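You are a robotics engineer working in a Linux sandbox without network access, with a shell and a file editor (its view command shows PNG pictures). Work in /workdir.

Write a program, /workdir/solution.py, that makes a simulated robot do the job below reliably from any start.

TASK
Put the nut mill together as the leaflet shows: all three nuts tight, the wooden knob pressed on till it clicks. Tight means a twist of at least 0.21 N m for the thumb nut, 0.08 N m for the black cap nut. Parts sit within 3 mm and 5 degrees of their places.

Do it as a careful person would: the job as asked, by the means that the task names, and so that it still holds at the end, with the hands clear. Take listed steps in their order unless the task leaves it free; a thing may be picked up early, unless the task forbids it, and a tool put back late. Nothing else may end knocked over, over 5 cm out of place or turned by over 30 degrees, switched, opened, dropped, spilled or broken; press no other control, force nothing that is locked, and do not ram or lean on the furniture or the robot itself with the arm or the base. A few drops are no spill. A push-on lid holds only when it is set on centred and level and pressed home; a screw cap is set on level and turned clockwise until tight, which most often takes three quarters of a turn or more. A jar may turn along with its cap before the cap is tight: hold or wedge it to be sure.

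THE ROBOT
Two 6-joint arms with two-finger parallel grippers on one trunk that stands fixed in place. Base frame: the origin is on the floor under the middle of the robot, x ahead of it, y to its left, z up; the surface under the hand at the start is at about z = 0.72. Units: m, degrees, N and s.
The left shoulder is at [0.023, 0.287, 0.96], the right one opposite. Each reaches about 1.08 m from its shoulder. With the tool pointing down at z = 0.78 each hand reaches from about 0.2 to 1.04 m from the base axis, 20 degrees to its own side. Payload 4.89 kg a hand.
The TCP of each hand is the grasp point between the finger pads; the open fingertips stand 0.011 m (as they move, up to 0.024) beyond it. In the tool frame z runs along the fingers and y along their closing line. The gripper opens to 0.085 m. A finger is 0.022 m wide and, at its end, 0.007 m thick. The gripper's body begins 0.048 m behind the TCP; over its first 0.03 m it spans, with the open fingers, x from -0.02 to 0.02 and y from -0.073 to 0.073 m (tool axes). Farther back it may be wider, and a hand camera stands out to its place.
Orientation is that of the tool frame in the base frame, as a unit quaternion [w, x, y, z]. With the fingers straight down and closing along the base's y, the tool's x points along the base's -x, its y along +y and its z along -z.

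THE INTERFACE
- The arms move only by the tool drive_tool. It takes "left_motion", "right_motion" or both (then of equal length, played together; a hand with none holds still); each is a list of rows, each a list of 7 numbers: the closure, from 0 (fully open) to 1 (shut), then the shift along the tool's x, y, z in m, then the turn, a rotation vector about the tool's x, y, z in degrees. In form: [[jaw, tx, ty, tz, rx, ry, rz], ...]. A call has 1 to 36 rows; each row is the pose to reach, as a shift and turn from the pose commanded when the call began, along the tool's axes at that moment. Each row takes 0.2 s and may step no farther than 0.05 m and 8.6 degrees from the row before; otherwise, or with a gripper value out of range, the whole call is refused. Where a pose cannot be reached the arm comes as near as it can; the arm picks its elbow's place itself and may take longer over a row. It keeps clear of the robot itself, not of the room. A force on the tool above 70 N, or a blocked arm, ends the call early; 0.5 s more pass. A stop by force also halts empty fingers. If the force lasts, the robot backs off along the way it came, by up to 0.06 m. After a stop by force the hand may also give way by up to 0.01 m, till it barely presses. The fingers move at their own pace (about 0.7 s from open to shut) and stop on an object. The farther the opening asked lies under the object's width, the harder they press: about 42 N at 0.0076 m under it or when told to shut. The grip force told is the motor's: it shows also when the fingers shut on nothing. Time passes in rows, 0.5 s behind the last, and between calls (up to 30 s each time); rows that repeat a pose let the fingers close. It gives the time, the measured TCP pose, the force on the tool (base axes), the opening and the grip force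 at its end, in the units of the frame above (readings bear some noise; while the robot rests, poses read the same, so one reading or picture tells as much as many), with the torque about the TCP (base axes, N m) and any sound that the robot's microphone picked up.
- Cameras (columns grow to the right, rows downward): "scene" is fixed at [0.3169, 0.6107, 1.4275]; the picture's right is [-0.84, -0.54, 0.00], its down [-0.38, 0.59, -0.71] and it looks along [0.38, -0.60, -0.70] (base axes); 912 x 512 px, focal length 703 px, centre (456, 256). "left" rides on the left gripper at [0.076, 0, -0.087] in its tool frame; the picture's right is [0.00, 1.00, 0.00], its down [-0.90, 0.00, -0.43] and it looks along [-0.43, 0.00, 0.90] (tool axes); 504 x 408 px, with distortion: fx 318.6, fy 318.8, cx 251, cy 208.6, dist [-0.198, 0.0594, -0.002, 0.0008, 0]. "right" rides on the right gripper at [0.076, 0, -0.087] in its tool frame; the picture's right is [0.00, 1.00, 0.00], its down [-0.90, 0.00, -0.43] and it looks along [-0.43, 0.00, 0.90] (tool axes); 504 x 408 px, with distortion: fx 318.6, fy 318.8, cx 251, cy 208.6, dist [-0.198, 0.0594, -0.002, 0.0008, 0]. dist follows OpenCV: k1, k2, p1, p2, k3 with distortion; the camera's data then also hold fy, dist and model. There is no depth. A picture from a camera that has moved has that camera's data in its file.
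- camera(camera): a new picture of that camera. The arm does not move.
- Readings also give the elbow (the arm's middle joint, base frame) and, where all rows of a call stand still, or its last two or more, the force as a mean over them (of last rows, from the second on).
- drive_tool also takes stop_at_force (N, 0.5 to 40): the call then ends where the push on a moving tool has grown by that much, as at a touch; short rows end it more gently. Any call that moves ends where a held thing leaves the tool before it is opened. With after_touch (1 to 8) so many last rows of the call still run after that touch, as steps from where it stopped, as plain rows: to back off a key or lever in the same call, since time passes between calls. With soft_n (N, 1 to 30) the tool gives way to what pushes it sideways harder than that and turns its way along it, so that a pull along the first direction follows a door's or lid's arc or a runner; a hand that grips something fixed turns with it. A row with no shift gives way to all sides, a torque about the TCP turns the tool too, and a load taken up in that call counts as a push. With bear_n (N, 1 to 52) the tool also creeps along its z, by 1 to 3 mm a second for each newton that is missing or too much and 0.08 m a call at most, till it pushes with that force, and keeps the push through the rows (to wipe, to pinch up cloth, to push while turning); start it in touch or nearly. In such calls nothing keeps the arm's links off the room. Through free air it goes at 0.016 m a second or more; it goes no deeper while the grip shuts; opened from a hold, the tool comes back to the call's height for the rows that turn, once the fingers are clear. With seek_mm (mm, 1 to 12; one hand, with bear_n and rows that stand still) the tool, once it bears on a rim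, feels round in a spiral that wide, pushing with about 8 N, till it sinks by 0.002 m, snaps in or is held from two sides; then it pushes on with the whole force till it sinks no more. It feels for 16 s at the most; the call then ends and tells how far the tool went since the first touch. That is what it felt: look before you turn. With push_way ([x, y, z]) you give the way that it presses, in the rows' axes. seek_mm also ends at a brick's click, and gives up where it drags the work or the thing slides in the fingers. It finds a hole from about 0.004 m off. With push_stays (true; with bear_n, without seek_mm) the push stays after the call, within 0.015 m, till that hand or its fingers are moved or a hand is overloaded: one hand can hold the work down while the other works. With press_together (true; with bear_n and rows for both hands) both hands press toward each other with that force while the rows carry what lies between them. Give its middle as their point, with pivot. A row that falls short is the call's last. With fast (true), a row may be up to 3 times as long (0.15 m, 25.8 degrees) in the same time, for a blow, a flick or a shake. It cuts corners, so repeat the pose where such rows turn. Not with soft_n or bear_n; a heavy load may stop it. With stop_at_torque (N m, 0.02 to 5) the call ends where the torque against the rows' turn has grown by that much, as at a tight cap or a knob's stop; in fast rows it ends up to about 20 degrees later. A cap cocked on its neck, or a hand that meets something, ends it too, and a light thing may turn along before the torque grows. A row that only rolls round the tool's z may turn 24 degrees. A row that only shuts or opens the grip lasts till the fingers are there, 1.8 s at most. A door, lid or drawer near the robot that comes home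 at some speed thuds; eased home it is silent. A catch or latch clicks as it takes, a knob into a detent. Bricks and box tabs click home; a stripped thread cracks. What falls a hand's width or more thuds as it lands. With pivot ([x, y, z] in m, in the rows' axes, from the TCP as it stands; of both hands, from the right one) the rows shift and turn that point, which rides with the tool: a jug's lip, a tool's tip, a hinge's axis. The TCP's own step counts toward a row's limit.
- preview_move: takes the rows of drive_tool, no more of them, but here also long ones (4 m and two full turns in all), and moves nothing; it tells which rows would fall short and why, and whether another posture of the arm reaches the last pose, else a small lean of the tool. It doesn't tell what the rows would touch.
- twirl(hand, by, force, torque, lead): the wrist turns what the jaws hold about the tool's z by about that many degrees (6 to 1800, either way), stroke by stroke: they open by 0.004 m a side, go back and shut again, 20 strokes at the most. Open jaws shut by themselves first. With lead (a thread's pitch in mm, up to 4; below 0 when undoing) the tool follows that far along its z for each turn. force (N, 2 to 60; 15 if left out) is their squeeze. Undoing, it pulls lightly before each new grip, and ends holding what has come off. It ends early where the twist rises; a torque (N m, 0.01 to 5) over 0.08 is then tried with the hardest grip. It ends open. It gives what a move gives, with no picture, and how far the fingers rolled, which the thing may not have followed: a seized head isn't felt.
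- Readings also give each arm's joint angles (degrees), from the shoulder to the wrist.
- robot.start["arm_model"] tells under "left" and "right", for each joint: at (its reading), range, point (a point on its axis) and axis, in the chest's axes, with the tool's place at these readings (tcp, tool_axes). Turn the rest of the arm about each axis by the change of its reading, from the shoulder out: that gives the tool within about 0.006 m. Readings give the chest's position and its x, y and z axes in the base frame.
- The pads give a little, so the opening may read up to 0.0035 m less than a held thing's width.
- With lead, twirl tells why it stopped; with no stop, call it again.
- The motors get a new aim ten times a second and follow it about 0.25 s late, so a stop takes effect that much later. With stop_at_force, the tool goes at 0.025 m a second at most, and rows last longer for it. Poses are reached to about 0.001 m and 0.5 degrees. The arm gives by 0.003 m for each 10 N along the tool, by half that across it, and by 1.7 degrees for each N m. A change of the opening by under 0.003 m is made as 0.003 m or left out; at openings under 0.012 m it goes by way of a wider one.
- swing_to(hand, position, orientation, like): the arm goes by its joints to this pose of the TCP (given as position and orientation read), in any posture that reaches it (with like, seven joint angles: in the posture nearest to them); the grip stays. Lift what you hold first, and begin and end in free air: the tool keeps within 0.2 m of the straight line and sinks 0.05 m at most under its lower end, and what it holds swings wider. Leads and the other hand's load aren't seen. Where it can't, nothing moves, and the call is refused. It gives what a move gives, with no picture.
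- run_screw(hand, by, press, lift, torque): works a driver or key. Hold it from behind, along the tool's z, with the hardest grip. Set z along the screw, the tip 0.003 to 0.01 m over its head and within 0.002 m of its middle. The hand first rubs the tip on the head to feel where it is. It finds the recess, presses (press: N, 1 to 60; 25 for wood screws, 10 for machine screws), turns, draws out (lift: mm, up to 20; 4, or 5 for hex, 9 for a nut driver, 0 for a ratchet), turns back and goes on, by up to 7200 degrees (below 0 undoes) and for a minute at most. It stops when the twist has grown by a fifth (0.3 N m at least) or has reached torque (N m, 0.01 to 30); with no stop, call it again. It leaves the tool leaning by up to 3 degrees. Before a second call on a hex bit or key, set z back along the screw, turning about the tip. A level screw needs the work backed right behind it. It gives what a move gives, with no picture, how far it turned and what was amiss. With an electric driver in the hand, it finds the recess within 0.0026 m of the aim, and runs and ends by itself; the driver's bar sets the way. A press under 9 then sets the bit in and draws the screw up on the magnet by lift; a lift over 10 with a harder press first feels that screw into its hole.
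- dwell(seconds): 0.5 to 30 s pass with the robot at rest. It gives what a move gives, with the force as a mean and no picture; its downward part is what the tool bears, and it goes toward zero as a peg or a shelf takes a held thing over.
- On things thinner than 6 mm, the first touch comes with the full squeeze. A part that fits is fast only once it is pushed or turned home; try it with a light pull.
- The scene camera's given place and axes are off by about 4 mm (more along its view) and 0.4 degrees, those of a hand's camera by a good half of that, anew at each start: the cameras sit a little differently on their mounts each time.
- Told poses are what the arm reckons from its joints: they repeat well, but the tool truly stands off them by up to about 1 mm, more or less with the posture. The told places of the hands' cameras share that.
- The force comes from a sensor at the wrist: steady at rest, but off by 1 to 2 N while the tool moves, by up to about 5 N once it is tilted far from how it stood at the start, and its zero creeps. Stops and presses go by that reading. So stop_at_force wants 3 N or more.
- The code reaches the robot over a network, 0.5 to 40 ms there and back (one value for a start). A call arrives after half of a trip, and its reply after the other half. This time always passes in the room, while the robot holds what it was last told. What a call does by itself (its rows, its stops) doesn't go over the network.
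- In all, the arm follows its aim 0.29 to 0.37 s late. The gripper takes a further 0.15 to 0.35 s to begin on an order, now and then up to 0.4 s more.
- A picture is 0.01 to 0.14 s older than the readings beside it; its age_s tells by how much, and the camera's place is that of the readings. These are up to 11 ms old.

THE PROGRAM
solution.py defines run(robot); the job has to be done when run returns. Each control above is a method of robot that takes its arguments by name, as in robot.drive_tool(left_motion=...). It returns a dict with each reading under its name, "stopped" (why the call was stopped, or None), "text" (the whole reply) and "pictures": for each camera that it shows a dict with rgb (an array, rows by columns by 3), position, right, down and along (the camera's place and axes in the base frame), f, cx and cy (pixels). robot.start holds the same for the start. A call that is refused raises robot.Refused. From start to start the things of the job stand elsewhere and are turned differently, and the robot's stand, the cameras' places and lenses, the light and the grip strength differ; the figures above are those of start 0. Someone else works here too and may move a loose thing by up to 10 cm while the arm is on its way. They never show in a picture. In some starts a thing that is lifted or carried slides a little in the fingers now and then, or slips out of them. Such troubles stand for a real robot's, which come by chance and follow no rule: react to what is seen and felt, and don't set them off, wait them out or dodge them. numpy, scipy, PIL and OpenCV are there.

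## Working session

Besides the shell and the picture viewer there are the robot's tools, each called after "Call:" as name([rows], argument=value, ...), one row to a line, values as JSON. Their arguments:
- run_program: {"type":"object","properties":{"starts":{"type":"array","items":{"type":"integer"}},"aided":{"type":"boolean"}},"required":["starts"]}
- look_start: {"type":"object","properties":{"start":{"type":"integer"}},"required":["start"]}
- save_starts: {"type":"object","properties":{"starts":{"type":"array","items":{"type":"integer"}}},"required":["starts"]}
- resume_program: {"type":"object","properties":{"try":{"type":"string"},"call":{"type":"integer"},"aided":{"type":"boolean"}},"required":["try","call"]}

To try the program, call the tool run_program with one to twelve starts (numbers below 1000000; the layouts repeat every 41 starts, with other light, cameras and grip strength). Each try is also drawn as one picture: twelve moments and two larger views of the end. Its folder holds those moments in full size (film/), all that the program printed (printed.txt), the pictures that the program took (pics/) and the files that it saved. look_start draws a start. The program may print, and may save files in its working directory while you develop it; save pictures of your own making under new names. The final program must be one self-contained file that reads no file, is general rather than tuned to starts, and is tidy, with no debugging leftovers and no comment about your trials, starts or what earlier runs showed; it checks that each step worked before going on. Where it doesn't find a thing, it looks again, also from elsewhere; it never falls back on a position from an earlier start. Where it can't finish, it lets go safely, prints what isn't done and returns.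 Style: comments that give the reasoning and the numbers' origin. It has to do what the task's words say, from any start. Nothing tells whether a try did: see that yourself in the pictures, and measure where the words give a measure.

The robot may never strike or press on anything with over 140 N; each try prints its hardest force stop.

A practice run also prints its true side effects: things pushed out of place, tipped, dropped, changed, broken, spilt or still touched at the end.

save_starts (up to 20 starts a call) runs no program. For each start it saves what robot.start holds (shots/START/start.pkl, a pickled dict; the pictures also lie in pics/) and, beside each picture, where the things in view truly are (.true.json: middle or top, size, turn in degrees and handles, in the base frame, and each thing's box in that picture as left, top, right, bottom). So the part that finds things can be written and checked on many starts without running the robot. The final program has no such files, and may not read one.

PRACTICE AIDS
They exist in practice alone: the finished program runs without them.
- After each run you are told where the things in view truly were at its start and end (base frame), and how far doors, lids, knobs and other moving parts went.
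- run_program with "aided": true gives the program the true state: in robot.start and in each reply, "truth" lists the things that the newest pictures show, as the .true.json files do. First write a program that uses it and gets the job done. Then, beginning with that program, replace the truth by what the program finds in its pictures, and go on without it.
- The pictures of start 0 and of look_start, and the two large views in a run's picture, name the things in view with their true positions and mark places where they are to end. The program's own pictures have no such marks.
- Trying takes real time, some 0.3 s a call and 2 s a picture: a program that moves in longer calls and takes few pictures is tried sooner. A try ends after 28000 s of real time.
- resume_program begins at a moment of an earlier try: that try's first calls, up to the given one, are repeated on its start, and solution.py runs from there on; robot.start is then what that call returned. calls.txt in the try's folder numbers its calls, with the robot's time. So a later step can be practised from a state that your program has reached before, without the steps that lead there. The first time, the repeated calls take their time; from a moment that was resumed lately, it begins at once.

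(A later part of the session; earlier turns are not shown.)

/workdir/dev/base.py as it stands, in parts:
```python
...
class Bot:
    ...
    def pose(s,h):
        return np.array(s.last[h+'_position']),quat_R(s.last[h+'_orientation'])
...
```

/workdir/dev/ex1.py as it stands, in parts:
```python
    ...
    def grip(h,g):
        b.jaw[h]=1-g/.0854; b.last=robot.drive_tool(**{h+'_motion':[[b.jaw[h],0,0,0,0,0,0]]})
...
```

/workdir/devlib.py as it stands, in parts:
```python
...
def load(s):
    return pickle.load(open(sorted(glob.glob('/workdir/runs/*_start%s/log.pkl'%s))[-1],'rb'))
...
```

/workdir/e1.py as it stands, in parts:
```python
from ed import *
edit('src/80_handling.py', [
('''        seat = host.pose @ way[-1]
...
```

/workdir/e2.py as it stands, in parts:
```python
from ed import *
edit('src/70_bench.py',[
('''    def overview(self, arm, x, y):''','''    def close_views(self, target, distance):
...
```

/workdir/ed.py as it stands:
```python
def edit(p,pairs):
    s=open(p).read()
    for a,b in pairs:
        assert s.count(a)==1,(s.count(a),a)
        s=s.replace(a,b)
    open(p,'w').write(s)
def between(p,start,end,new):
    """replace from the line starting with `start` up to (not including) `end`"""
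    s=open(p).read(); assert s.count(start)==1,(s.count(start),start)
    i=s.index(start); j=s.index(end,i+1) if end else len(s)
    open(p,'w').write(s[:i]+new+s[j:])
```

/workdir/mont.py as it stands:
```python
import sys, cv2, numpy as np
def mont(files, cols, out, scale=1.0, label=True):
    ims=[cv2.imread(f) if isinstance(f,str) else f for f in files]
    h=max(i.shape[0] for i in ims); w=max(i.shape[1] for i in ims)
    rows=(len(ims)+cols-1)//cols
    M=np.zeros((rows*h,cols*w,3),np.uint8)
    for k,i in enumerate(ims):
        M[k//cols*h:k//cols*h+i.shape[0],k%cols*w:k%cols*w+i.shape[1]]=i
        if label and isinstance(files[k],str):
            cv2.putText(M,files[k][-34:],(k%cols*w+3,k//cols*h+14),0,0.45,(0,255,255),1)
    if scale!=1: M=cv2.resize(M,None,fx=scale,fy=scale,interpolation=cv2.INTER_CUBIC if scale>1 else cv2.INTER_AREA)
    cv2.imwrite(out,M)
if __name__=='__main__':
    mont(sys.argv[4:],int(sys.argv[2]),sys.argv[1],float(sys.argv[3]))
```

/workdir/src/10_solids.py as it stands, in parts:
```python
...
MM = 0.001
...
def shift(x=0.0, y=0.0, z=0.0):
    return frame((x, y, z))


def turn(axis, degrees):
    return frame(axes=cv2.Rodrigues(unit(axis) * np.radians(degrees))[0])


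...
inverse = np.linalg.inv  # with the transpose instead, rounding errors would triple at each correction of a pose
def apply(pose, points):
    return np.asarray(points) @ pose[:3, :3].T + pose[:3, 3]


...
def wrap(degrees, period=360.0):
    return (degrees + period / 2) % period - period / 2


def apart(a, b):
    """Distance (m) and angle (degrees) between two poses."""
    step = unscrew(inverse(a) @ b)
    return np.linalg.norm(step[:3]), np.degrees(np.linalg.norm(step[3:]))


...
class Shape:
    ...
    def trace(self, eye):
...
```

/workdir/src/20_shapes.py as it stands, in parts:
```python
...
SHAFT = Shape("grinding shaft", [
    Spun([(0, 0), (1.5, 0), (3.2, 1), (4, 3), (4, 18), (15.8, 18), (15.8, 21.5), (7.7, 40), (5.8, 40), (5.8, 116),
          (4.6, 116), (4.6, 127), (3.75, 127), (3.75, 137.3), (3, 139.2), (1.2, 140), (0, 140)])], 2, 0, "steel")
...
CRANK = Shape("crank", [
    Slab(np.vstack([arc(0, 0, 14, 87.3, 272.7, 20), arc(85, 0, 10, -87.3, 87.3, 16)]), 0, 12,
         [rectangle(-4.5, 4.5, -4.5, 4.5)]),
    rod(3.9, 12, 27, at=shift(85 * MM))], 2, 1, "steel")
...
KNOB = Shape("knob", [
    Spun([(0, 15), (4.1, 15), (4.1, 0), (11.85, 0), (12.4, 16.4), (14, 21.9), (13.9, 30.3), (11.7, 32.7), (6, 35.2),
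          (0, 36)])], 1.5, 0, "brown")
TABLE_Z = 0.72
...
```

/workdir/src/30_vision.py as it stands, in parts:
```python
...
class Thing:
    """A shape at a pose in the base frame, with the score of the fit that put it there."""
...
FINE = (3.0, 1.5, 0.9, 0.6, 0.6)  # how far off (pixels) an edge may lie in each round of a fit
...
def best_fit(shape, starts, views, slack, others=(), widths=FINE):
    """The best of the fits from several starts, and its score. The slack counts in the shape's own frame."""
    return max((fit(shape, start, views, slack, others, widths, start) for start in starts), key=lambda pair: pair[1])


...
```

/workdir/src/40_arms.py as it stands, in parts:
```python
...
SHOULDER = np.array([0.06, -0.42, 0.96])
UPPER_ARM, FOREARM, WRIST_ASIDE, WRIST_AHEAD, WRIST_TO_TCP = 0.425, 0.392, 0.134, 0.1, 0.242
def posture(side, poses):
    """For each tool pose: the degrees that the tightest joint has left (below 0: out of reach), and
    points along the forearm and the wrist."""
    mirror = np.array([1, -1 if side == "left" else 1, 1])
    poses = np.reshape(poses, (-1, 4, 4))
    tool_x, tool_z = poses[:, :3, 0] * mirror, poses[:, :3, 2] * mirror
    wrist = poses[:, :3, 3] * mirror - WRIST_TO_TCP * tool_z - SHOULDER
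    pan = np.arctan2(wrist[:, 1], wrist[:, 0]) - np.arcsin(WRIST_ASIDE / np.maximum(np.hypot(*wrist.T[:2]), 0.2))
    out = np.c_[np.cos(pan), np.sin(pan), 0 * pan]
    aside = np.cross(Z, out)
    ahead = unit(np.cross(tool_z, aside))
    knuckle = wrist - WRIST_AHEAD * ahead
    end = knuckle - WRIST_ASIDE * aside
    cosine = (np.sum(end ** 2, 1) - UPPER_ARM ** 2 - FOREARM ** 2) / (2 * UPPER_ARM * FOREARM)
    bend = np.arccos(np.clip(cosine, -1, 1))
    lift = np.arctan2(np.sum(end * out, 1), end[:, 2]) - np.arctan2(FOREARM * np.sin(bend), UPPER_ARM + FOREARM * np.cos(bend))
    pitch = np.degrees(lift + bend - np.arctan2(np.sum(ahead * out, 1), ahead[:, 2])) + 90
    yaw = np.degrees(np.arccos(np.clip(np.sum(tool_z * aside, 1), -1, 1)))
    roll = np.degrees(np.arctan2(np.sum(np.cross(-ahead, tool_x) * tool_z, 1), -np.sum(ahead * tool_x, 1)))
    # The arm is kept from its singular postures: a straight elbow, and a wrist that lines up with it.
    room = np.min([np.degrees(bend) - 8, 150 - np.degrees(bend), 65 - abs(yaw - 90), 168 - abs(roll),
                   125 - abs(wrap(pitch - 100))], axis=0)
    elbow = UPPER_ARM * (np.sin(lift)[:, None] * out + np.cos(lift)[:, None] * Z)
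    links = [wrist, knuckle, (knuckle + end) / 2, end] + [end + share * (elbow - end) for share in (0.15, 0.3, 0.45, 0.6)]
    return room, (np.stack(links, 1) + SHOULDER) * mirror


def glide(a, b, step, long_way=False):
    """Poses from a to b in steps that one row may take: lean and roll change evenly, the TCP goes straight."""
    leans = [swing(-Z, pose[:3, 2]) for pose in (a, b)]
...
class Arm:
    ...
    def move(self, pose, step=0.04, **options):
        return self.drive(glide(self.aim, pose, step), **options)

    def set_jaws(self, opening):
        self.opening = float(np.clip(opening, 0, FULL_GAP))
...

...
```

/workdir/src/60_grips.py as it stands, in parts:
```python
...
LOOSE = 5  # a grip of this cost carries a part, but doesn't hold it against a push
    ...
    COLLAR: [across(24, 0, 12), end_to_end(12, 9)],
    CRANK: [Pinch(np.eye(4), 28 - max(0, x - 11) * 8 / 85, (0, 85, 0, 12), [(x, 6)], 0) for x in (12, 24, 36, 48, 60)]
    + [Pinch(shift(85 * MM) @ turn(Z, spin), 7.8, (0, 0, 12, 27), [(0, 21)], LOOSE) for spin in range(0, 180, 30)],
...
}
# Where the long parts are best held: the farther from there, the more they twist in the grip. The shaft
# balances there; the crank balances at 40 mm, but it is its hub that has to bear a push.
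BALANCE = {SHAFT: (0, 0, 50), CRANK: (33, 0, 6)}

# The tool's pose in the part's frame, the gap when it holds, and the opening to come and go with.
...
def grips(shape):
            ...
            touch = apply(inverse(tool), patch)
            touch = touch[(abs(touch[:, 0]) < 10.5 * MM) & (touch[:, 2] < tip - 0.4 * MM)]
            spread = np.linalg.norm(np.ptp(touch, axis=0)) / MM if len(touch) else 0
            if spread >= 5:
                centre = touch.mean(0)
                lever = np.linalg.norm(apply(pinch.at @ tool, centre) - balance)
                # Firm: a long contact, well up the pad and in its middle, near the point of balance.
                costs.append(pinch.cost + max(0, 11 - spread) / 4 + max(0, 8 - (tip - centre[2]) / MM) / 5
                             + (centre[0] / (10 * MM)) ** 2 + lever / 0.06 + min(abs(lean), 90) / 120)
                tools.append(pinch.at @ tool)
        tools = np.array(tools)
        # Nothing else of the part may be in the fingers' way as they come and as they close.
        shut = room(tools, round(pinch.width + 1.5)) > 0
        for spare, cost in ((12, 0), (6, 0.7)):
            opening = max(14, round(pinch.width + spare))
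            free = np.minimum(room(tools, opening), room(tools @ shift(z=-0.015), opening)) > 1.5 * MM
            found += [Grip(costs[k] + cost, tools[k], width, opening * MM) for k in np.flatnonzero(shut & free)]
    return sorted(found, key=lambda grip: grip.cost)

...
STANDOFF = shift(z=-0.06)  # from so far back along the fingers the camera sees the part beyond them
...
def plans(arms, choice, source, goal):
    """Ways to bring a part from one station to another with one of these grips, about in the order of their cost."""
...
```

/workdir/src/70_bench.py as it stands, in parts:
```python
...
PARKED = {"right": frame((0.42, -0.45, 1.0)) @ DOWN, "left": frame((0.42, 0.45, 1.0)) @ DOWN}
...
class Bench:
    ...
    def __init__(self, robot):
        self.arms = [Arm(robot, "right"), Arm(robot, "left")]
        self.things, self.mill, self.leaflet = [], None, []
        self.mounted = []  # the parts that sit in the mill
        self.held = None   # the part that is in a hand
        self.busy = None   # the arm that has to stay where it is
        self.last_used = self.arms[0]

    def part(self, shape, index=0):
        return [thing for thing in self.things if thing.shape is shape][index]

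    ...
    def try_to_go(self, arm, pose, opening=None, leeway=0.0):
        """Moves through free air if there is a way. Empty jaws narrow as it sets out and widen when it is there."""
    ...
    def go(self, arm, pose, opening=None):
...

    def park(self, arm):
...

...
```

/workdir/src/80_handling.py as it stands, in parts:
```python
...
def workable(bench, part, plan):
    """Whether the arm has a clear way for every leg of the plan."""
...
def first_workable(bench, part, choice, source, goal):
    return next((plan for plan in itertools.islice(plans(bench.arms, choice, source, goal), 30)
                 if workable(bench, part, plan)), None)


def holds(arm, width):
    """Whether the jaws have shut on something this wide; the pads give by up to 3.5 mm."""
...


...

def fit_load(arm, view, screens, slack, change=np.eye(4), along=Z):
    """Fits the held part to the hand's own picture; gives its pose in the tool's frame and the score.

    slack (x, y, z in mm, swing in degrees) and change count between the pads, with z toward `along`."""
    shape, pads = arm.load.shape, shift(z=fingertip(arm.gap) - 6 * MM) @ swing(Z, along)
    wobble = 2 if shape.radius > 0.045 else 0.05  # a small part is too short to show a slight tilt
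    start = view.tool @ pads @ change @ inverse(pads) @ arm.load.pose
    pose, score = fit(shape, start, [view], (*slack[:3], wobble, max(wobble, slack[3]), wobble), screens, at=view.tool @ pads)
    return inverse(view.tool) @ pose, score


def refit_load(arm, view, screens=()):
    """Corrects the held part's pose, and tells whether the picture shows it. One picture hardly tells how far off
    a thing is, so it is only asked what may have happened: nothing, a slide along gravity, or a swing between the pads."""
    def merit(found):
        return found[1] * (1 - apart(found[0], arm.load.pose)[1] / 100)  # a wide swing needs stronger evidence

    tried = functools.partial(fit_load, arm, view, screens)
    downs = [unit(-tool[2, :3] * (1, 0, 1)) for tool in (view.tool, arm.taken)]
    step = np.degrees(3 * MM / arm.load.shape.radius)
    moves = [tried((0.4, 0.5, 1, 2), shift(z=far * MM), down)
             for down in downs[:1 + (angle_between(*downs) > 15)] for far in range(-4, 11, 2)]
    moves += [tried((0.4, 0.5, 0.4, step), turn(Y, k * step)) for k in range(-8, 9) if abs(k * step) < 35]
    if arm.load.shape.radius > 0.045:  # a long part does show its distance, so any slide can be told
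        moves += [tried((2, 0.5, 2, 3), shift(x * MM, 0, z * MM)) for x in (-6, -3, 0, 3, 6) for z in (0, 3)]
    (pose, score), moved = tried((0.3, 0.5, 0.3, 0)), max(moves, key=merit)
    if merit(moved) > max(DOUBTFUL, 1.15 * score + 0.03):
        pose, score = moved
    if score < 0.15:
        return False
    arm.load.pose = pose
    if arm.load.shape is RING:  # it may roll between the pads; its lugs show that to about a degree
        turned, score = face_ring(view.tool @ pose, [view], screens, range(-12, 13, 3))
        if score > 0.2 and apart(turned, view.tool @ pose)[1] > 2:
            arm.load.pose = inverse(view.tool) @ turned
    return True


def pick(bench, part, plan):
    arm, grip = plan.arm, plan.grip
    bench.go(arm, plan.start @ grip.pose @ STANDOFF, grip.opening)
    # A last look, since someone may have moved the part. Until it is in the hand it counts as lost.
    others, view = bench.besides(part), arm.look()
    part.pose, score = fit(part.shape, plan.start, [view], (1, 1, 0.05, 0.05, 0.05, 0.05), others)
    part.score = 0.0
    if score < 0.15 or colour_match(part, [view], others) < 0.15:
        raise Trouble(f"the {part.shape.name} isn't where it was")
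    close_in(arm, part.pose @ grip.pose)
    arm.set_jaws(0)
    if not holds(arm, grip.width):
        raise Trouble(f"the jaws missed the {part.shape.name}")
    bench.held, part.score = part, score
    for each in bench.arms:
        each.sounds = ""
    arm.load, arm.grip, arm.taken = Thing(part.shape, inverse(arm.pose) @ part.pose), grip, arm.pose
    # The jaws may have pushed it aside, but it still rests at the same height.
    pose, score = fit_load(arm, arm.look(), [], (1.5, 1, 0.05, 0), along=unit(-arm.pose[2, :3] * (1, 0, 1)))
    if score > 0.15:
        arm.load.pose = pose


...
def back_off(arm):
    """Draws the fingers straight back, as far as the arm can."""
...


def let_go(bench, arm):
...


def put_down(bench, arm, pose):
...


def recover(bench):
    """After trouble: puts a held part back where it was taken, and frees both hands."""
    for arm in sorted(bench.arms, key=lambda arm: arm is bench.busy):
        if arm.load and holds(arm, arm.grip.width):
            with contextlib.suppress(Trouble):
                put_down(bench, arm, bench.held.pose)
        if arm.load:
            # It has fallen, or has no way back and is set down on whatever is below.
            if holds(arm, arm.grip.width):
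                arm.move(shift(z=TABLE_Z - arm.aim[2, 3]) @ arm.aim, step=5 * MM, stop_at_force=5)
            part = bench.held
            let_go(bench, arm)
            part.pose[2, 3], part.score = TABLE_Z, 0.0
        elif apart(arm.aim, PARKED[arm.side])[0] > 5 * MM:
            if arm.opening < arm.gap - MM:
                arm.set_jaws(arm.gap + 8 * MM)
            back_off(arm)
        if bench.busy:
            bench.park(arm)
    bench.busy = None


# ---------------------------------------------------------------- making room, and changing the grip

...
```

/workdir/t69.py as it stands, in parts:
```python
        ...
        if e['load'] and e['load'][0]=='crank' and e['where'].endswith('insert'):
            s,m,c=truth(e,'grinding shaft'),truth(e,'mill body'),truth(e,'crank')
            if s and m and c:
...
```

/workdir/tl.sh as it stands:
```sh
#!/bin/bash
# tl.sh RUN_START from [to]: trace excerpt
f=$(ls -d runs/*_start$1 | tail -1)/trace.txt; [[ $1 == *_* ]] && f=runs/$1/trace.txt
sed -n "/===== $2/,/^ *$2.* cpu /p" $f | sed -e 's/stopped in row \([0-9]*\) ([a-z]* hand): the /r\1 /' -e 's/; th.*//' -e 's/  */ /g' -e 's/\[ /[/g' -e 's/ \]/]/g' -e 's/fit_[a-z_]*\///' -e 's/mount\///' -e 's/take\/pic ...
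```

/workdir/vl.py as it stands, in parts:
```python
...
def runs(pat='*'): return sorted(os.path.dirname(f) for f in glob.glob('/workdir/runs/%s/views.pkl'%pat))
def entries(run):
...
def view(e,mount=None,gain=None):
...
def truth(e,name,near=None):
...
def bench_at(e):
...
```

```bash
cd /workdir && grep -h "PLAN crank\|PLAN grinding shaft" runs/02[2-4]_*/trace.txt | sed -e 's/  */ /g' -e 's/\[ /[/' -e 's/.*PLAN //' -e 's/cost [0-9.]*\///' -e 's/right \|left //' -e 's/grinding //' -e 's/width [0-9]* //' -e 's/lean //' -e 's/grip //' | sort | paste - - - | cut -c1-170
```

```text
crank 0.0 0 -> 0 [36. -0. 21.1]	crank 0.0 0 -> 0 [36. -0. 21.1]	crank 0.0 0 -> 0 [36. -0. 21.1]
crank 0.0 0 -> 0 [36. -0. 21.1]	crank 0.0 0 -> 0 [36. -0. 21.1]	crank 0.0 8 -> 0 [30. -0. 21.]
crank 0.1 0 -> 0 [36. 0. 21.1]	crank 0.1 0 -> 0 [36. 0. 21.1]	crank 0.1 7 -> 0 [30. 0. 21.1]
crank 0.2 0 -> 0 [18. 0. 20.9]	crank 0.2 0 -> 0 [42. -0. 21.1]	crank 0.2 0 -> 0 [42. 0. 21.1]
crank 0.2 16 -> 15 [25.5 0. 21.9]	crank 0.3 38 -> 30 [27. -0. 21.6]	crank 0.3 8 -> 15 [46.5 0. 21.9]
crank 0.4 0 -> 0 [30. 0. 24.1]	crank 0.4 0 -> 0 [30. 0. 24.1]	crank 0.4 0 -> 0 [36. -0. 24.1]
crank 0.4 0 -> 0 [36. -0. 24.1]	crank 0.6 0 -> 0 [30. 0. 25.6]	crank 0.6 0 -> 0 [36. -0. 25.6]
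crank 0.6 0 -> 0 [36. -0. 25.6]	crank 0.6 20 -> 0 [30. 0. 25.6]	crank 0.7 0 -> 0 [36. -0. 27.1]
crank 0.9 16 -> 0 [30. 0. 29.1]	crank 0.9 21 -> 0 [30. 0. 29.1]	crank 1.6 19 -> 0 [30. 0. 29.1]
crank 1.6 24 -> 0 [30. 0. 29.1]	crank 6.2 0 -> 0 [85. -0. 39.5]	crank 6.2 23 -> 0 [85. 0. 39.5]
crank 7.7 33 -> 60 [85. -15.6 36.9]	shaft 0.8 21 -> 21 [-16.5 0. 58.2]	shaft 0.8 30 -> 30 [10.7 0. 78.6]
shaft 0.8 4 -> 6 [-15.5 0. 54. ]	shaft 0.8 6 -> 6 [-15.5 0. 54. ]	shaft 0.8 6 -> 6 [15.5 0. 54. ]
shaft 0.8 8 -> 6 [-15.5 0. 54. ]	shaft 0.9 7 -> 9 [-16.3 0. 49.4]	shaft 0.9 7 -> 9 [16.3 0. 49.4]
shaft 1.0 5 -> 9 [-16.3 0. 59.4]	shaft 1.2 1 -> 6 [18.5 0. 54. ]	shaft 1.2 17 -> 9 [-17.8 0. 49. ]
shaft 1.2 2 -> 6 [18.5 0. 54. ]	shaft 1.2 20 -> 9 [-17.8 0. 49. ]	shaft 1.2 62 -> 30 [-14.4 0. 83. ]
shaft 1.3 51 -> 45 [-17.3 0. 68.8]	shaft 1.6 50 -> 45 [-16.6 0. 96.6]	shaft 1.7 35 -> 60 [-17.4 0. 96.9]
shaft 1.7 47 -> 45 [-17.3 0. 88.8]	shaft 1.7 51 -> 45 [-17.3 0. 88.8]	shaft 1.7 51 -> 45 [-17.3 0. 88.8]
shaft 1.7 51 -> 45 [-17.3 0. 88.8]	shaft 1.7 51 -> 45 [-17.3 0. 88.8]	shaft 1.7 51 -> 45 [-17.3 0. 88.8]
shaft 1.7 51 -> 45 [-17.3 0. 88.8]	shaft 1.7 51 -> 45 [-17.3 0. 88.8]	shaft 1.7 51 -> 45 [-17.3 0. 88.8]
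shaft 1.7 51 -> 45 [-17.3 0. 88.8]	shaft 1.7 51 -> 45 [17.3 0. 88.8]	shaft 1.7 52 -> 45 [-17.3 0. 88.8]
shaft 1.7 56 -> 45 [-17.3 0. 88.8]	shaft 1.9 36 -> 60 [-19. 0. 94.1]	shaft 1.9 36 -> 60 [-19. 0. 94.1]
shaft 1.9 36 -> 60 [-19. 0. 94.1]	shaft 1.9 36 -> 60 [-19. 0. 94.1]	shaft 1.9 46 -> 45 [18.4 0. 89.9]
shaft 2.0 51 -> 45 [17.3 0. 108.8]	shaft 2.4 37 -> 60 [-20.3 0. 104.8]	shaft 2.7 46 -> 45 [-19.4 0. 91. ]
shaft 2.9 31 -> 60 [-21.6 0. 105.6]	shaft 3.8 52 -> 45 [-20.9 0. 92.4]	shaft 3.8 53 -> 45 [-20.9 0. 92.4]
```

```bash
cd /workdir && for f in runs/02[0-4]_*/trace.txt; do sed -n '/===== crank$/,/^ *crank cpu /p' $f | awk -v n=$(basename $(dirname $f)) '
/PLAN crank/{if(plan)print n,plan,"|",rl,"|",ev; plan=$0; sub(/.*cost [0-9.]*\//,"",plan); gsub(/ +/," ",plan); rl=""; ev=""}
/reload crank/{ if(rl==""){rl=$0; sub(/.*\] [0-9.]*d ERR/,"",rl); gsub(/ +/," ",rl)} }
/TROUBLE/{ev=ev " " $2 $3 $4 $5}
END{if(plan)print n,plan,"|",rl,"|",ev}'; done | sed -e 's/_start/:/' -e 's/width [0-9]* lean //' -e 's/grip //' | grep -v "\[3[06]\. .*| *$" | cut -c1-130
```

```text
020:56 0.1 18 -> 0 [42. 0. 25.6] |  | 
020:57 0.0 0 -> 0 [42. -0. 21.1] |  | 
020:65 0.1 0 -> 0 [42. 0. 25.6] |  | 
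020:67 0.1 0 -> 0 [42. 0. 25.6] |  | 
021:120 0.0 0 -> 0 [42. -0. 21.1] |  [-0.5 -0.3 0.7] tilt 0/0 | 
021:121 0.3 10 -> 0 [42. 0. 24.1] |  [ 1.2 -2. 1.4] tilt 1/2 |  thecrankdoesn'tsit neitherhandgetsthere neitherhandgetsthere
021:82 6.2 20 -> 15 [87.4 4.1 38.8] |  | 
021:82 0.3 0 -> 0 [42. 0. 24.1] |  [-0.1 0.3 0.3] tilt 1/1 | 
021:85 0.3 12 -> 0 [42. 0. 24.1] |  |  therighthanddidn't
021:85 0.5 0 -> 0 [42. 0. 25.6] |  |  therighthanddidn't
021:85 0.2 22 -> 15 [45.3 0. 19.3] |  |  thejawsmissedthe
021:88 0.3 0 -> 0 [42. 0. 24.1] |  [-0.5 0.4 0.9] tilt 0/0 | 
021:89 0.4 9 -> 0 [48. -0. 24.1] |  |  thecrankisn'twhere
021:89 0.5 0 -> 0 [42. 0. 25.6] |  [-0.4 0. 1. ] tilt 0/0 | 
021:92 0.5 0 -> 0 [42. 0. 25.6] |  [ 0.5 -0. -0.2] tilt 1/0 | 
021:96 0.5 0 -> 0 [42. 0. 25.6] |  [ 0.2 -0.2 0.8] tilt 0/1 | 
022:124 0.2 0 -> 0 [42. 0. 21.1] |  [-0.3 1.3 -0.6] tilt 0/1 | 
022:128 0.2 16 -> 15 [25.5 0. 21.9] |  |  testdropofthe
022:163 6.2 0 -> 0 [85. -0. 39.5] |  |  testdropofthe
024:218 0.3 38 -> 30 [27. -0. 21.6] |  |  testdropofthe
024:233 6.2 23 -> 0 [85. 0. 39.5] |  | 
024:235 0.9 21 -> 0 [30. 0. 29.1] |  |  testdropofthe testdropofthe nogripsuitsthe
024:237 0.2 0 -> 0 [18. 0. 20.9] |  [ 0.5 -0.1 0.7] tilt 0/0 | 
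024:238 0.0 0 -> 0 [36. -0. 21.1] |  |  testdropofthe
024:238 0.2 0 -> 0 [42. -0. 21.1] |  [-0.1 0.7 -0.5] tilt 0/1 | 
024:239 0.3 8 -> 15 [46.5 0. 21.9] |  |  testdropofthe
024:239 7.7 33 -> 60 [ 85. -15.6 36.9] |  | 
024:239 0.6 0 -> 0 [36. -0. 25.6] |  [0.5 0.5 1. ] tilt 0/0 |  thecrankdoesn'tgo therighthandhas afingermetsomething afingermetsom
```

```bash
cd /workdir && for s in 89 127 176 218 146; do echo "== $s"; ./tl.sh $s knob 175 | grep -A4 "best crank insert" | head -5 | sed -e 's/Mz [-0-9.]* //' -e 's/stopped in row 3 ([a-z]* hand)://' -e 's/ F \[.*\] gap [0-9.]*//' | cut -c1-130; done; echo; echo "OK ones:"; for s in 120 88 92 124 125 128 134 141 154 160 163 213 214 235 238 240 241; do ./tl.sh $s knob 175 | grep -B2 -A1 "best crank insert" | head -4 | sed -e 's/Mz [-0-9.]* //' -e 's/ F \[.*//' -e 's/.*best crank insert \[[0-9]*\] score/cr/' -e 's/.*reload knob.*ERR/kn/' -e 's/^[0-9. ]*[rl] //' -e 's/moved.*ERR//' | tr '\n' '|'; echo; done
```

```text
== 89
 best crank insert [145] score 0.62 moved [0. 0. 0.] 0.2d ERR [-1. -0.2 1.4] tilt 1/3
1426.0 l [74.1 -8. 228.3] off [0.6 -0.4 13.] 0.2d insert/slide STOP r14 force on the tool 
1432.2 l [76.8 -8.8 214.4] off [2.6 -1.2 -13.9] 0.7d insert/slide/press STOP  it sank and bears again, or is hel
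1433.0 l [76.9 -8.7 214.5] off [0.1 0.1 -0.7] 0.5d insert/slide 
 reload knob 146 score 0.34/0.35 moved [-0. -0.1 0.] 0.0d ERR [1. 0.9 -0.9] tilt 1/4
== 127
 best crank insert [130] score 0.39 moved [-0.5 0.2 -0.2] 1.5d ERR [-0.4 1.1 1.1] tilt 1/2
1217.8 r [81.5 -11.7 234.4] off [0.8 -1.6 13.2] 0.5d insert/slide STOP r13 force on the tool 
1235.9 r [82.3 -7.4 219.9] off [4.3 -1. -14.5] 1.2d insert/slide/press {'the right tool went since the first touch': '[0.0044, -0.
1236.8 r [82.1 -7.6 220.3] off [-0.2 0.2 -0.9] 0.4d insert/slide 
 reload knob 131 score 0.15/0.21 moved [-0.4 0. -0.6] 0.3d ERR [0. -0.1 0.7] tilt 1/2
== 176
 best crank insert [139] score 0.54 moved [0. 0.1 -0.9] 1.4d ERR [-0.7 2. 1.] tilt 2/2
1514.0 r [70. -2.9 232.5] off [0.8 -0.5 14.1] 0.4d insert/slide STOP r14 force on the tool 
1532.0 r [69.6 -1.8 218.8] off [1.1 0.5 -13.7] 1.0d insert/slide/press {'the right tool went since the first touch': '[0.0014, 0.0
1532.8 r [69.4 -1.5 218.7] off [0.3 0.2 0.3] 0.8d insert/slide 
 reload knob 140 score 0.13/0.19 moved [0. 0. 0.] 0.0d ERR [-0.8 1.3 0.5] tilt 1/0
== 218
 best crank insert [136] score 0.56 moved [-0.6 -0.1 0.1] 0.2d ERR [0.3 1.6 2.3] tilt 0/2
1271.3 l [73.7 -3.4 234.] off [-0.1 -0.6 13.2] 0.3d insert/slide STOP r14 force on the tool 
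1275.7 l [72.9 -2.5 224.4] off [0.9 0.8 -9.6] 0.4d insert/slide/press STOP  it sank and bears again, or is held 
1276.8 l [73.3 -2.4 223.7] off [0.1 -0.4 2.9] 0.3d insert/slide 
 reload knob 137 score 0.40/0.41 moved [-0.1 -0. -0.1] 0.0d ERR [0.2 0.9 1.5] tilt 0/4
== 146
 best crank insert [135] score 0.39 moved [-0.2 -1.3 -0.7] 0.9d ERR [-0.5 -0.7 0.2] tilt 2/2
1443.6 r [96.4 2.6 238.2] off [0.2 -1.3 19.2] 0.2d insert/slide STOP r15 force on the tool 
1460.9 r [96.5 1.7 235.3] off [-0.9 -0.1 -2.9] 1.1d insert/slide/press {'the right tool went since the first touch': '[-0.0007, 0.
1462.2 r [95. 1.6 235.4] off [-0.1 0.8 16.3] 1.2d insert/slide STOP r4 force on the tool 
1477.0 r [101.1 1.1 222.] off [-0.6 -6.1 -13.3] 2.6d insert/slide/press STOP  it sank and bears again, or is hel

OK ones:
[74.6 3.6 259.1] off [0.4 -0.2 -0.3] 0.2d|kn [0.1 -0.1 0.] tilt 2/3|cr 0.54  [-0.8 0.4 0.6] tilt 3/3|[74. 4.5 219.6] off [0.9 0.4 2.7] 0.3d|
[76.5 5.3 262.3] off [-0.6 0.6 1.] 0.2d|kn [0.2 0.2 0.5] tilt 2/2|cr 0.42  [-0.7 1.6 1.4] tilt 1/2|[75.9 5.7 221.8] off [0.2 -0.5 1.2] 0.4d|
[71.6 4.3 260.8] off [-0.1 -0.2 -0.9] 0.4d|kn [-0.6 0.2 -2.1] tilt 1/1|cr 0.67  [0.6 -0.1 1.6] tilt 1/2|[70.3 4.2 220.9] off [-0. 0.1 -0.2] 0.3d|
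[98.6 -13. 257.3] off [0.1 -0.2 0.6] 0.0d|kn [-0.6 -0. 0.6] tilt 1/2|cr 0.51  [0.1 0.4 1.] tilt 2/2|[100.4 -13.3 215.3] off [0. -0.1 1.7] 0.2d|
[99.8 7.1 257.2] off [0.4 -0.8 0.1] 0.2d|kn [-0.6 -0.2 0.6] tilt 1/1|cr 0.47  [-0.3 -1.2 0.2] tilt 2/2|[99.7 7.7 216.8] off [0.2 -0.2 2.2] 0.4d|
[84.7 14. 259.9] off [0.2 0.1 0.1] 0.1d|kn [-0.2 -0.5 -0.8] tilt 2/3|cr 0.52  [0.4 0.4 0.6] tilt 2/2|[83.7 14.2 221.4] off [0. -0.3 1.] 0.2d|
[67.4 5.4 256.] off [-0.5 -0.2 -0.] 0.2d|kn [0.1 -0.2 0.8] tilt 1/2|cr 0.43  [-0.3 -0.2 1.] tilt 2/2|[67.2 5. 216.4] off [0.2 0.1 2.2] 0.5d|
[81.1 -13.3 256.8] off [0.2 -0.9 0.4] 0.3d|kn [0.1 -1.1 -0.] tilt 3/2|cr 0.50  [0.1 -0.8 2.] tilt 2/2|[80.6 -13.9 216.4] off [1.3 -0.4 1.] 0.3d|
[87.5 13. 260.2] off [-0. 0.3 0.3] 0.3d|kn [0.2 0.2 0.6] tilt 1/1|cr 0.49  [-0. 0.3 0.7] tilt 2/2|[87.6 13.9 220.9] off [0.6 0.4 2.8] 0.4d|
[89.3 -8. 268.9] off [0.4 -0.4 -0.6] 0.2d|kn [0.2 0.1 -0.1] tilt 2/2|cr 0.40  [-0.9 0.1 4.1] tilt 3/2|[90.8 -8.6 228.5] off [0.4 -0.2 -0.] 0.4d|
[74.4 11.9 261.2] off [-0. 1.3 -0.4] 0.3d|kn [0.2 -0.4 -2.2] tilt 1/1|cr 0.49  [0.8 0.3 0.5] tilt 1/2|[73.5 13.4 220.7] off [0.2 0. 0.2] 0.4d|
[77.1 0.5 264.4] off [-0.2 0.1 -0.1] 0.3d|kn [0.4 -0.3 -0.7] tilt 1/2|cr 0.60  [0.2 1.6 0.4] tilt 1/2|[76.7 0.5 224.6] off [-0. -0.7 1.7] 0.3d|
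[73.1 7.3 257.7] off [-0.3 0.2 -0.3] 0.3d|kn [0.6 1. 1.1] tilt 1/1|cr 0.55  [0.4 1.7 1.2] tilt 2/2|[74. 10.4 216.9] off [0.7 -0.4 1.9] 0.4d|
[90.7 -10.7 262.9] off [-0.2 0.7 0.4] 0.4d|kn [-0.5 0.1 1.1] tilt 0/0|cr 0.42  [-0.4 -0.4 1.1] tilt 1/2|[94.4 -13.4 221.] off [-0.1 -0.2 2.] 0.6d|
[96.3 -11.9 257.5] off [-0.4 0.8 0.2] 0.2d|kn [1. 0.1 -0.] tilt 2/1|cr 0.47  [-0.1 1.2 1.5] tilt 1/2|[97.3 -10.4 218.] off [-0.2 -0.6 1.] 0.2d|
[70.4 -1.9 257.4] off [0.2 0.7 0.1] 0.2d|kn [-0.1 -0.3 -1.1] tilt 1/2|cr 0.68  [0.2 0.6 1.9] tilt 1/2|[70.5 -0.7 218.1] off [-0.2 -0.5 -0.] 0.2d|
[93.9 -15. 262.] off [-0.2 0.1 -0.1] 0.3d|kn [0.8 0.7 1.] tilt 0/1|cr 0.41  [-0. -0. 1.4] tilt 1/2|[96.2 -15.5 219.7] off [0.5 0.1 1.3] 0.3d|
```

```bash
cd /workdir && cat > t71.py <<'E'
from vl import *
for r in runs('02[1-4]*'):
    E=entries(r)
    ins=[k for k,e in enumerate(E) if e['load'] and e['load'][0]=='knob' and e['where'].endswith('insert')]
    if not ins: continue
    e=E[ins[0]]; f=[x for x in E[:ins[0]] if 'find_crank' in x['where']][-1]
    b=bench_at(e); crank=b.part(CRANK); v=view(e); vf=view(f)
    scr=[p for p in b.mounted if p not in (crank,b.part(SHAFT))]; kn=Thing(KNOB,v.tool@e['load'][1])
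    M=inverse(b.mill.pose); pin=lambda p: apply(M@p,(0.085,0,0.027))*1000
    sag=lambda p: -np.degrees(np.arcsin((M@p)[2,0]))
    old,so=best_fit(CRANK,[crank.pose],[v],(1,1,.05,.3,1,5),scr+[kn],(5,*FINE))
    out=[]
    for s in (2.3,3):
        st=crank.pose@turn(Y,s-sag(crank.pose))
        new,sn=best_fit(CRANK,[st],[v],(1,1,.05,.3,.5,5),scr+[kn],(5,*FINE)); out.append('%s %.2f sag %.1f'%(pin(new),sn,sag(new)))
    j,sj=best_fit(CRANK,[new],[v,vf],(2,2,2,1,3,5),scr+[kn],FINE)
    t=truth(e,'crank')
    print(r[-7:],e['side'][0],'old',pin(old),'%.2f sag %.1f'%(so,sag(old)),'| new',*out,'| joint',pin(j),'%.2f sag %.1f hub'%(sj,sag(j)),(M@j)[:3,3]*1000,'true tilt',t.get('tilt'),'z %.1f'%(t['centre'][2]*1000-720))
E
python t71.py
```

```text
tart120 r old [ 86.5   0.2 198.2] 0.54 sag 3.2 | new [ 86.1   0.3 198.4] 0.54 sag 3.1 [ 86.6   0.2 198.2] 0.54 sag 3.2 | joint [ 87.9  -0.2 197.6] 0.53 sag 2.9 hub [  1.7   0.7 175. ] true tilt 3 z 188.0
start82 r old [ 88.    2.2 199.2] 0.46 sag 2.5 | new [ 87.7   2.  199. ] 0.46 sag 2.7 [ 87.3   1.7 198.7] 0.46 sag 2.9 | joint [ 87.5   2.  198.8] 0.48 sag 2.7 hub [  1.4   1.2 175.8] true tilt 3 z 188.0
start88 r old [ 86.    0.5 200.9] 0.42 sag 1.4 | new [ 86.6   0.1 200. ] 0.41 sag 2.0 [ 86.9  -0.4 199. ] 0.40 sag 2.6 | joint [ 87.5  -0.5 198.4] 0.46 sag 2.8 hub [  1.3   0.7 175.5] true tilt 2 z 188.0
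start92 r old [ 85.7  -0.  201.1] 0.67 sag 1.2 | new [ 86.2  -0.  199.7] 0.64 sag 2.2 [ 86.4   0.  198.6] 0.62 sag 2.9 | joint [ 86.3   0.  200.3] 0.57 sag 2.9 hub [  0.1  -0.1 177.6] true tilt 2 z 188.0
start96 r old [ 86.9  -1.  198.9] 0.60 sag 2.8 | new [ 86.9  -1.  198.9] 0.61 sag 2.7 [ 86.6  -0.5 198.6] 0.61 sag 2.9 | joint [ 86.2   0.6 198. ] 0.55 sag 3.0 hub [ -0.1  -0.9 175.5] true tilt 3 z 188.0
tart163 r old [ 85.4   1.5 201.5] 0.50 sag 1.0 | new [ 86.    1.5 199.6] 0.50 sag 2.3 [ 86.3   1.4 198.5] 0.50 sag 3.0 | joint [ 84.9   1.7 202.7] 0.44 sag 1.4 hub [ -0.7   0.8 177.7] true tilt 2 z 188.0
tart213 r old [ 84.9   1.  200.9] 0.60 sag 1.4 | new [ 85.9   1.  199.8] 0.59 sag 2.1 [ 86.6   1.  199. ] 0.58 sag 2.6 | joint [ 86.4   1.1 200. ] 0.61 sag 3.2 hub [  0.1  -0.3 177.8] true tilt 2 z 188.0
tart214 l old [ 85.9   2.3 199.7] 0.55 sag 2.2 | new [ 86.3   2.1 199.4] 0.55 sag 2.4 [ 86.9   1.8 199. ] 0.55 sag 2.6 | joint [ 88.    1.3 198.3] 0.54 sag 2.4 hub [  2.    0.7 174.8] true tilt 2 z 188.0
tart240 l old [ 85.4  -0.7 201.5] 0.68 sag 1.0 | new [ 86.1  -0.7 199.7] 0.67 sag 2.2 [ 86.4  -0.7 198.7] 0.65 sag 2.9 | joint [ 86.4  -0.6 199.3] 0.56 sag 2.8 hub [  0.2   0.6 176.5] true tilt 2 z 188.0
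```

```bash
cd /workdir && cat > e3.py <<'E'
from ed import *
edit('src/40_arms.py',[('''    room = np.min([np.degrees(bend) - 8, 150 - np.degrees(bend), 65 - abs(yaw - 90), 168 - abs(roll),
                   125 - abs(wrap(pitch - 100))], axis=0)
    elbow = UPPER_ARM * (np.sin(lift)[:, None] * out + np.cos(lift)[:, None] * Z)
    links = [wrist, knuckle, (knuckle + end) / 2, end] + [end + share * (elbow - end) for share in (0.15, 0.3, 0.45, 0.6)]
    return room, (np.stack(links, 1) + SHOULDER) * mirror
''','''    room = np.min([np.degrees(bend) - 8, 150 - np.degrees(bend), 65 - abs(yaw - 90), 168 - abs(roll),
                   125 - abs(wrap(pitch - 100))], axis=0)
    elbow = UPPER_ARM * (np.sin(lift)[:, None] * out + np.cos(lift)[:, None] * Z)
    links = [wrist, knuckle, (knuckle + end) / 2, end] + [end + share * (elbow - end) for share in (0.15, 0.3, 0.45, 0.6)]
    links = np.stack(links, 1) + SHOULDER
    # The other arm's shoulder sweeps 0.2 m round its axis, and a link is 0.06 m thick; 5 mm count as a degree.
    to_other = np.hypot(links[..., 0] - SHOULDER[0], links[..., 1] + SHOULDER[1]).min(1)
    return np.minimum(room, (to_other - 0.29) / (5 * MM)), links * mirror
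''')])
edit('src/60_grips.py',[('for x in (12, 24, 36, 48, 60)]','for x in (12, 20, 28, 36, 48, 60)]'),
('''# Where the long parts are best held: the farther from there, the more they twist in the grip. The shaft
# balances there; the crank balances at 40 mm, but it is its hub that has to bear a push.
BALANCE = {SHAFT: (0, 0, 50), CRANK: (33, 0, 6)}
''','''# Where the long parts are best held; from 28 mm off they twist out of line in the grip. The shaft balances
# there. The crank is held halfway between its balance and its hub, which has to bear a push.
BALANCE = {SHAFT: (0, 0, 50), CRANK: (20, 0, 6)}
'''),
('''                             + (centre[0] / (10 * MM)) ** 2 + lever / 0.06 + min(abs(lean), 90) / 120)
''','''                             + (centre[0] / (10 * MM)) ** 2 + lever / 0.06 + min(abs(lean), 90) / 120
                             + LOOSE * (shape in BALANCE and pinch.cost < LOOSE and lever > 0.028))
''')])
edit('src/70_bench.py',[('''        self.last_used = self.arms[0]

''','''        self.last_used = self.arms[0]
        self.misses = []   # the arm and the tool pose of each grasp that has failed in this step

''')])
edit('src/80_handling.py',[('''    return next((plan for plan in itertools.islice(plans(bench.arms, choice, source, goal), 30)
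                 if workable(bench, part, plan)), None)
''','''    """The best plan that the arm can carry out: if there is one, with a grasp unlike those that have failed."""
    def untried(plan):
        return not any(arm is plan.arm and np.all(np.less(apart(tool, plan.start @ plan.grip.pose), (0.02, 25)))
                       for arm, tool in bench.misses)

    for wanted in (untried, None)[:1 + bool(bench.misses)]:
        for plan in itertools.islice(filter(wanted, plans(bench.arms, choice, source, goal)), 30):
            if workable(bench, part, plan):
                return plan
    return None
'''),
('''        return found[1] * (1 - apart(found[0], arm.load.pose)[1] / 100)  # a wide swing needs stronger evidence

    tried = functools.partial(fit_load, arm, view, screens)
''','''        # A wide swing needs stronger evidence, above all for a small part: that looks much the same any way up.
        return found[1] * (1 - apart(found[0], arm.load.pose)[1] / (400 if long else 100))

    tried, long = functools.partial(fit_load, arm, view, screens), arm.load.shape.radius > LONG
'''),
('''    moves += [tried((0.4, 0.5, 0.4, step), turn(Y, k * step)) for k in range(-8, 9) if abs(k * step) < 35]
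    if arm.load.shape.radius > 0.045:  # a long part does show its distance, so any slide can be told
''','''    moves += [tried((0.4, 0.5, 0.4, step), turn(Y, k * step)) for k in range(-20, 21) if abs(k * step) < (50 if long else 35)]
    if long:  # it does show its distance, so any slide can be told
'''),
('''    wobble = 2 if shape.radius > 0.045 else 0.05''','''    wobble = 2 if shape.radius > LONG else 0.05'''),
('''def fit_load(arm''','''LONG = 0.045  # the radius from which a part counts as long


def fit_load(arm'''),
('''    arm, grip = plan.arm, plan.grip
    bench.go(arm, plan.start @ grip.pose @ STANDOFF, grip.opening)
''','''    arm, grip = plan.arm, plan.grip
    bench.misses.append((arm, plan.start @ grip.pose))
    bench.go(arm, plan.start @ grip.pose @ STANDOFF, grip.opening)
'''),
('''    bench.held, part.score = part, score
''','''    bench.misses.pop()
    bench.held, part.score = part, score
''')])
between('src/80_handling.py','def recover(bench):','# ---------------------------------------------------------------- making room','''def put_back(bench, arm):
    """Sets the held part down where it was taken. If it has swung too far in the fingers to be set down as it
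    was, the hand goes back as it stood; if there is no way back at all, it sinks from where it is."""
    with contextlib.suppress(Trouble):
        return put_down(bench, arm, bench.held.pose)
    if holds(arm, arm.grip.width):
        with contextlib.suppress(Trouble):
            bench.try_to_go(arm, shift(z=0.07) @ arm.taken, leeway=3 * MM)
        arm.move(shift(z=TABLE_Z - arm.aim[2, 3]) @ arm.aim, step=5 * MM, stop_at_force=5)
    if holds(arm, arm.grip.width):
        let_go(bench, arm)


def recover(bench):
    """After trouble: puts a held part back, and frees both hands."""
    for arm in sorted(bench.arms, key=lambda arm: arm is bench.busy):
        if arm.load and holds(arm, arm.grip.width):
            put_back(bench, arm)
        elif not arm.load and apart(arm.aim, PARKED[arm.side])[0] > 5 * MM:
            if arm.opening < arm.gap - MM:
                arm.set_jaws(arm.gap + 8 * MM)
            back_off(arm)
        if arm.load:  # it has fallen
            part = bench.held
            let_go(bench, arm)
            part.pose[2, 3], part.score = TABLE_Z, 0.0
        if bench.busy:
            bench.park(arm)
    bench.busy = None


''')
E
cat ed.py; python e3.py; grep -n "def recover" -B22 -A22 src/80_handling.py | head -70
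```

```text
def edit(p,pairs):
    s=open(p).read()
    for a,b in pairs:
        assert s.count(a)==1,(s.count(a),a)
        s=s.replace(a,b)
    open(p,'w').write(s)
def between(p,start,end,new):
    """replace from the line starting with `start` up to (not including) `end`"""
    s=open(p).read(); assert s.count(start)==1,(s.count(start),start)
    i=s.index(start); j=s.index(end,i+1) if end else len(s)
    open(p,'w').write(s[:i]+new+s[j:])
125-    back_off(arm)
126-
127-
128-def put_down(bench, arm, pose):
129-    carry(bench, arm, shift(z=0.025) @ pose)
130-    arm.move(shift(z=-3 * MM) @ pose @ inverse(arm.load.pose), step=3 * MM, stop_at_force=5)
131-    let_go(bench, arm)
132-
133-
134-def put_back(bench, arm):
135-    """Sets the held part down where it was taken. If it has swung too far in the fingers to be set down as it
136-    was, the hand goes back as it stood; if there is no way back at all, it sinks from where it is."""
137-    with contextlib.suppress(Trouble):
138-        return put_down(bench, arm, bench.held.pose)
139-    if holds(arm, arm.grip.width):
140-        with contextlib.suppress(Trouble):
141-            bench.try_to_go(arm, shift(z=0.07) @ arm.taken, leeway=3 * MM)
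142-        arm.move(shift(z=TABLE_Z - arm.aim[2, 3]) @ arm.aim, step=5 * MM, stop_at_force=5)
143-    if holds(arm, arm.grip.width):
144-        let_go(bench, arm)
145-
146-
147:def recover(bench):
148-    """After trouble: puts a held part back, and frees both hands."""
149-    for arm in sorted(bench.arms, key=lambda arm: arm is bench.busy):
150-        if arm.load and holds(arm, arm.grip.width):
151-            put_back(bench, arm)
152-        elif not arm.load and apart(arm.aim, PARKED[arm.side])[0] > 5 * MM:
153-            if arm.opening < arm.gap - MM:
154-                arm.set_jaws(arm.gap + 8 * MM)
155-            back_off(arm)
156-        if arm.load:  # it has fallen
157-            part = bench.held
158-            let_go(bench, arm)
159-            part.pose[2, 3], part.score = TABLE_Z, 0.0
160-        if bench.busy:
161-            bench.park(arm)
162-    bench.busy = None
163-
164-
165-# ---------------------------------------------------------------- making room, and changing the grip
166-
167-# How far its axis leans when a round part lies on its side, from its taper.
168-LYING = {SHAFT: 96, HOPPER: 67.5, KNOB: 85, BUSH: 90, COLLAR: 90, NUT: 90, CAP: 90}
169-
```

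```bash
cd /workdir && cat > t72.py <<'E'
import glob,re,collections
st=collections.defaultdict(list)
for f in sorted(glob.glob('runs/02[2-4]_*/trace.txt')):
    k=0; last=''
    for l in open(f):
        if 'PLAN' in l: k=0
        if l.lstrip().startswith('view'): last=l.strip()
        m=re.search(r'reload (.*?) \d+ score ([\d.]+)/([\d.]+) moved \[(.*?)\] ([\d.]+)d.*tilt (\d+)/(\w+)',l)
        if m and last.endswith('insert'):
            st[m.group(1)].append((f.split('/')[1][9:],k,float(m.group(2)),float(m.group(3)),float(m.group(5)),m.group(6),m.group(7))); k+=1
for n,v in st.items():
    print(n,len(v),'min score',sorted(round(max(x[2:4]),2) for x in v if x[1]==0)[:4],' odd:',*['%s#%d %.2f/%.2f %.0fd %s/%s;'%x for x in v if x[4]>4 or x[2]<.15 and x[3]<.22])
E
python t72.py
```

```text
drawer 27 min score [0.36, 0.38, 0.41, 0.43]  odd: 141#2 0.12/0.18 16d 20/20;
grinding ring 26 min score [0.33, 0.39, 0.39, 0.4]  odd: 125#0 0.39/0.41 4d 0/1; 128#0 0.07/0.40 8d 1/1;
hopper 24 min score [0.33, 0.33, 0.33, 0.34]  odd:
grinding shaft 30 min score [0.17, 0.21, 0.22, 0.23]  odd: 232#0 0.13/0.17 0d 0/30; 232#1 0.05/0.11 0d 0/80; 233#0 0.12/0.21 0d 0/29; 233#1 0.12/0.21 0d 0/28; 240#1 0.23/0.32 5d 5/7;
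bridge 24 min score [0.43, 0.43, 0.45, 0.48]  odd: 145#0 0.54/0.60 4d 4/4;
thumb nut 48 min score [0.34, 0.36, 0.42, 0.44]  odd:
bush 24 min score [0.25, 0.26, 0.26, 0.34]  odd:
collar 23 min score [0.44, 0.46, 0.49, 0.5]  odd:
crank 27 min score [0.5, 0.51, 0.51, 0.52]  odd: 239#1 0.13/0.40 17d 17/18; 239#2 0.23/0.45 26d 26/18; 241#1 0.22/0.56 16d 15/18;
cap nut 22 min score [0.32, 0.35, 0.36, 0.38]  odd:
knob 26 min score [0.16, 0.17, 0.18, 0.18]  odd: 146#0 0.06/0.16 26d 27/4; 233#0 0.07/0.17 0d 1/5; 233#1 0.04/0.16 0d 2/12; 233#2 0.04/0.09 0d 3/12;
```

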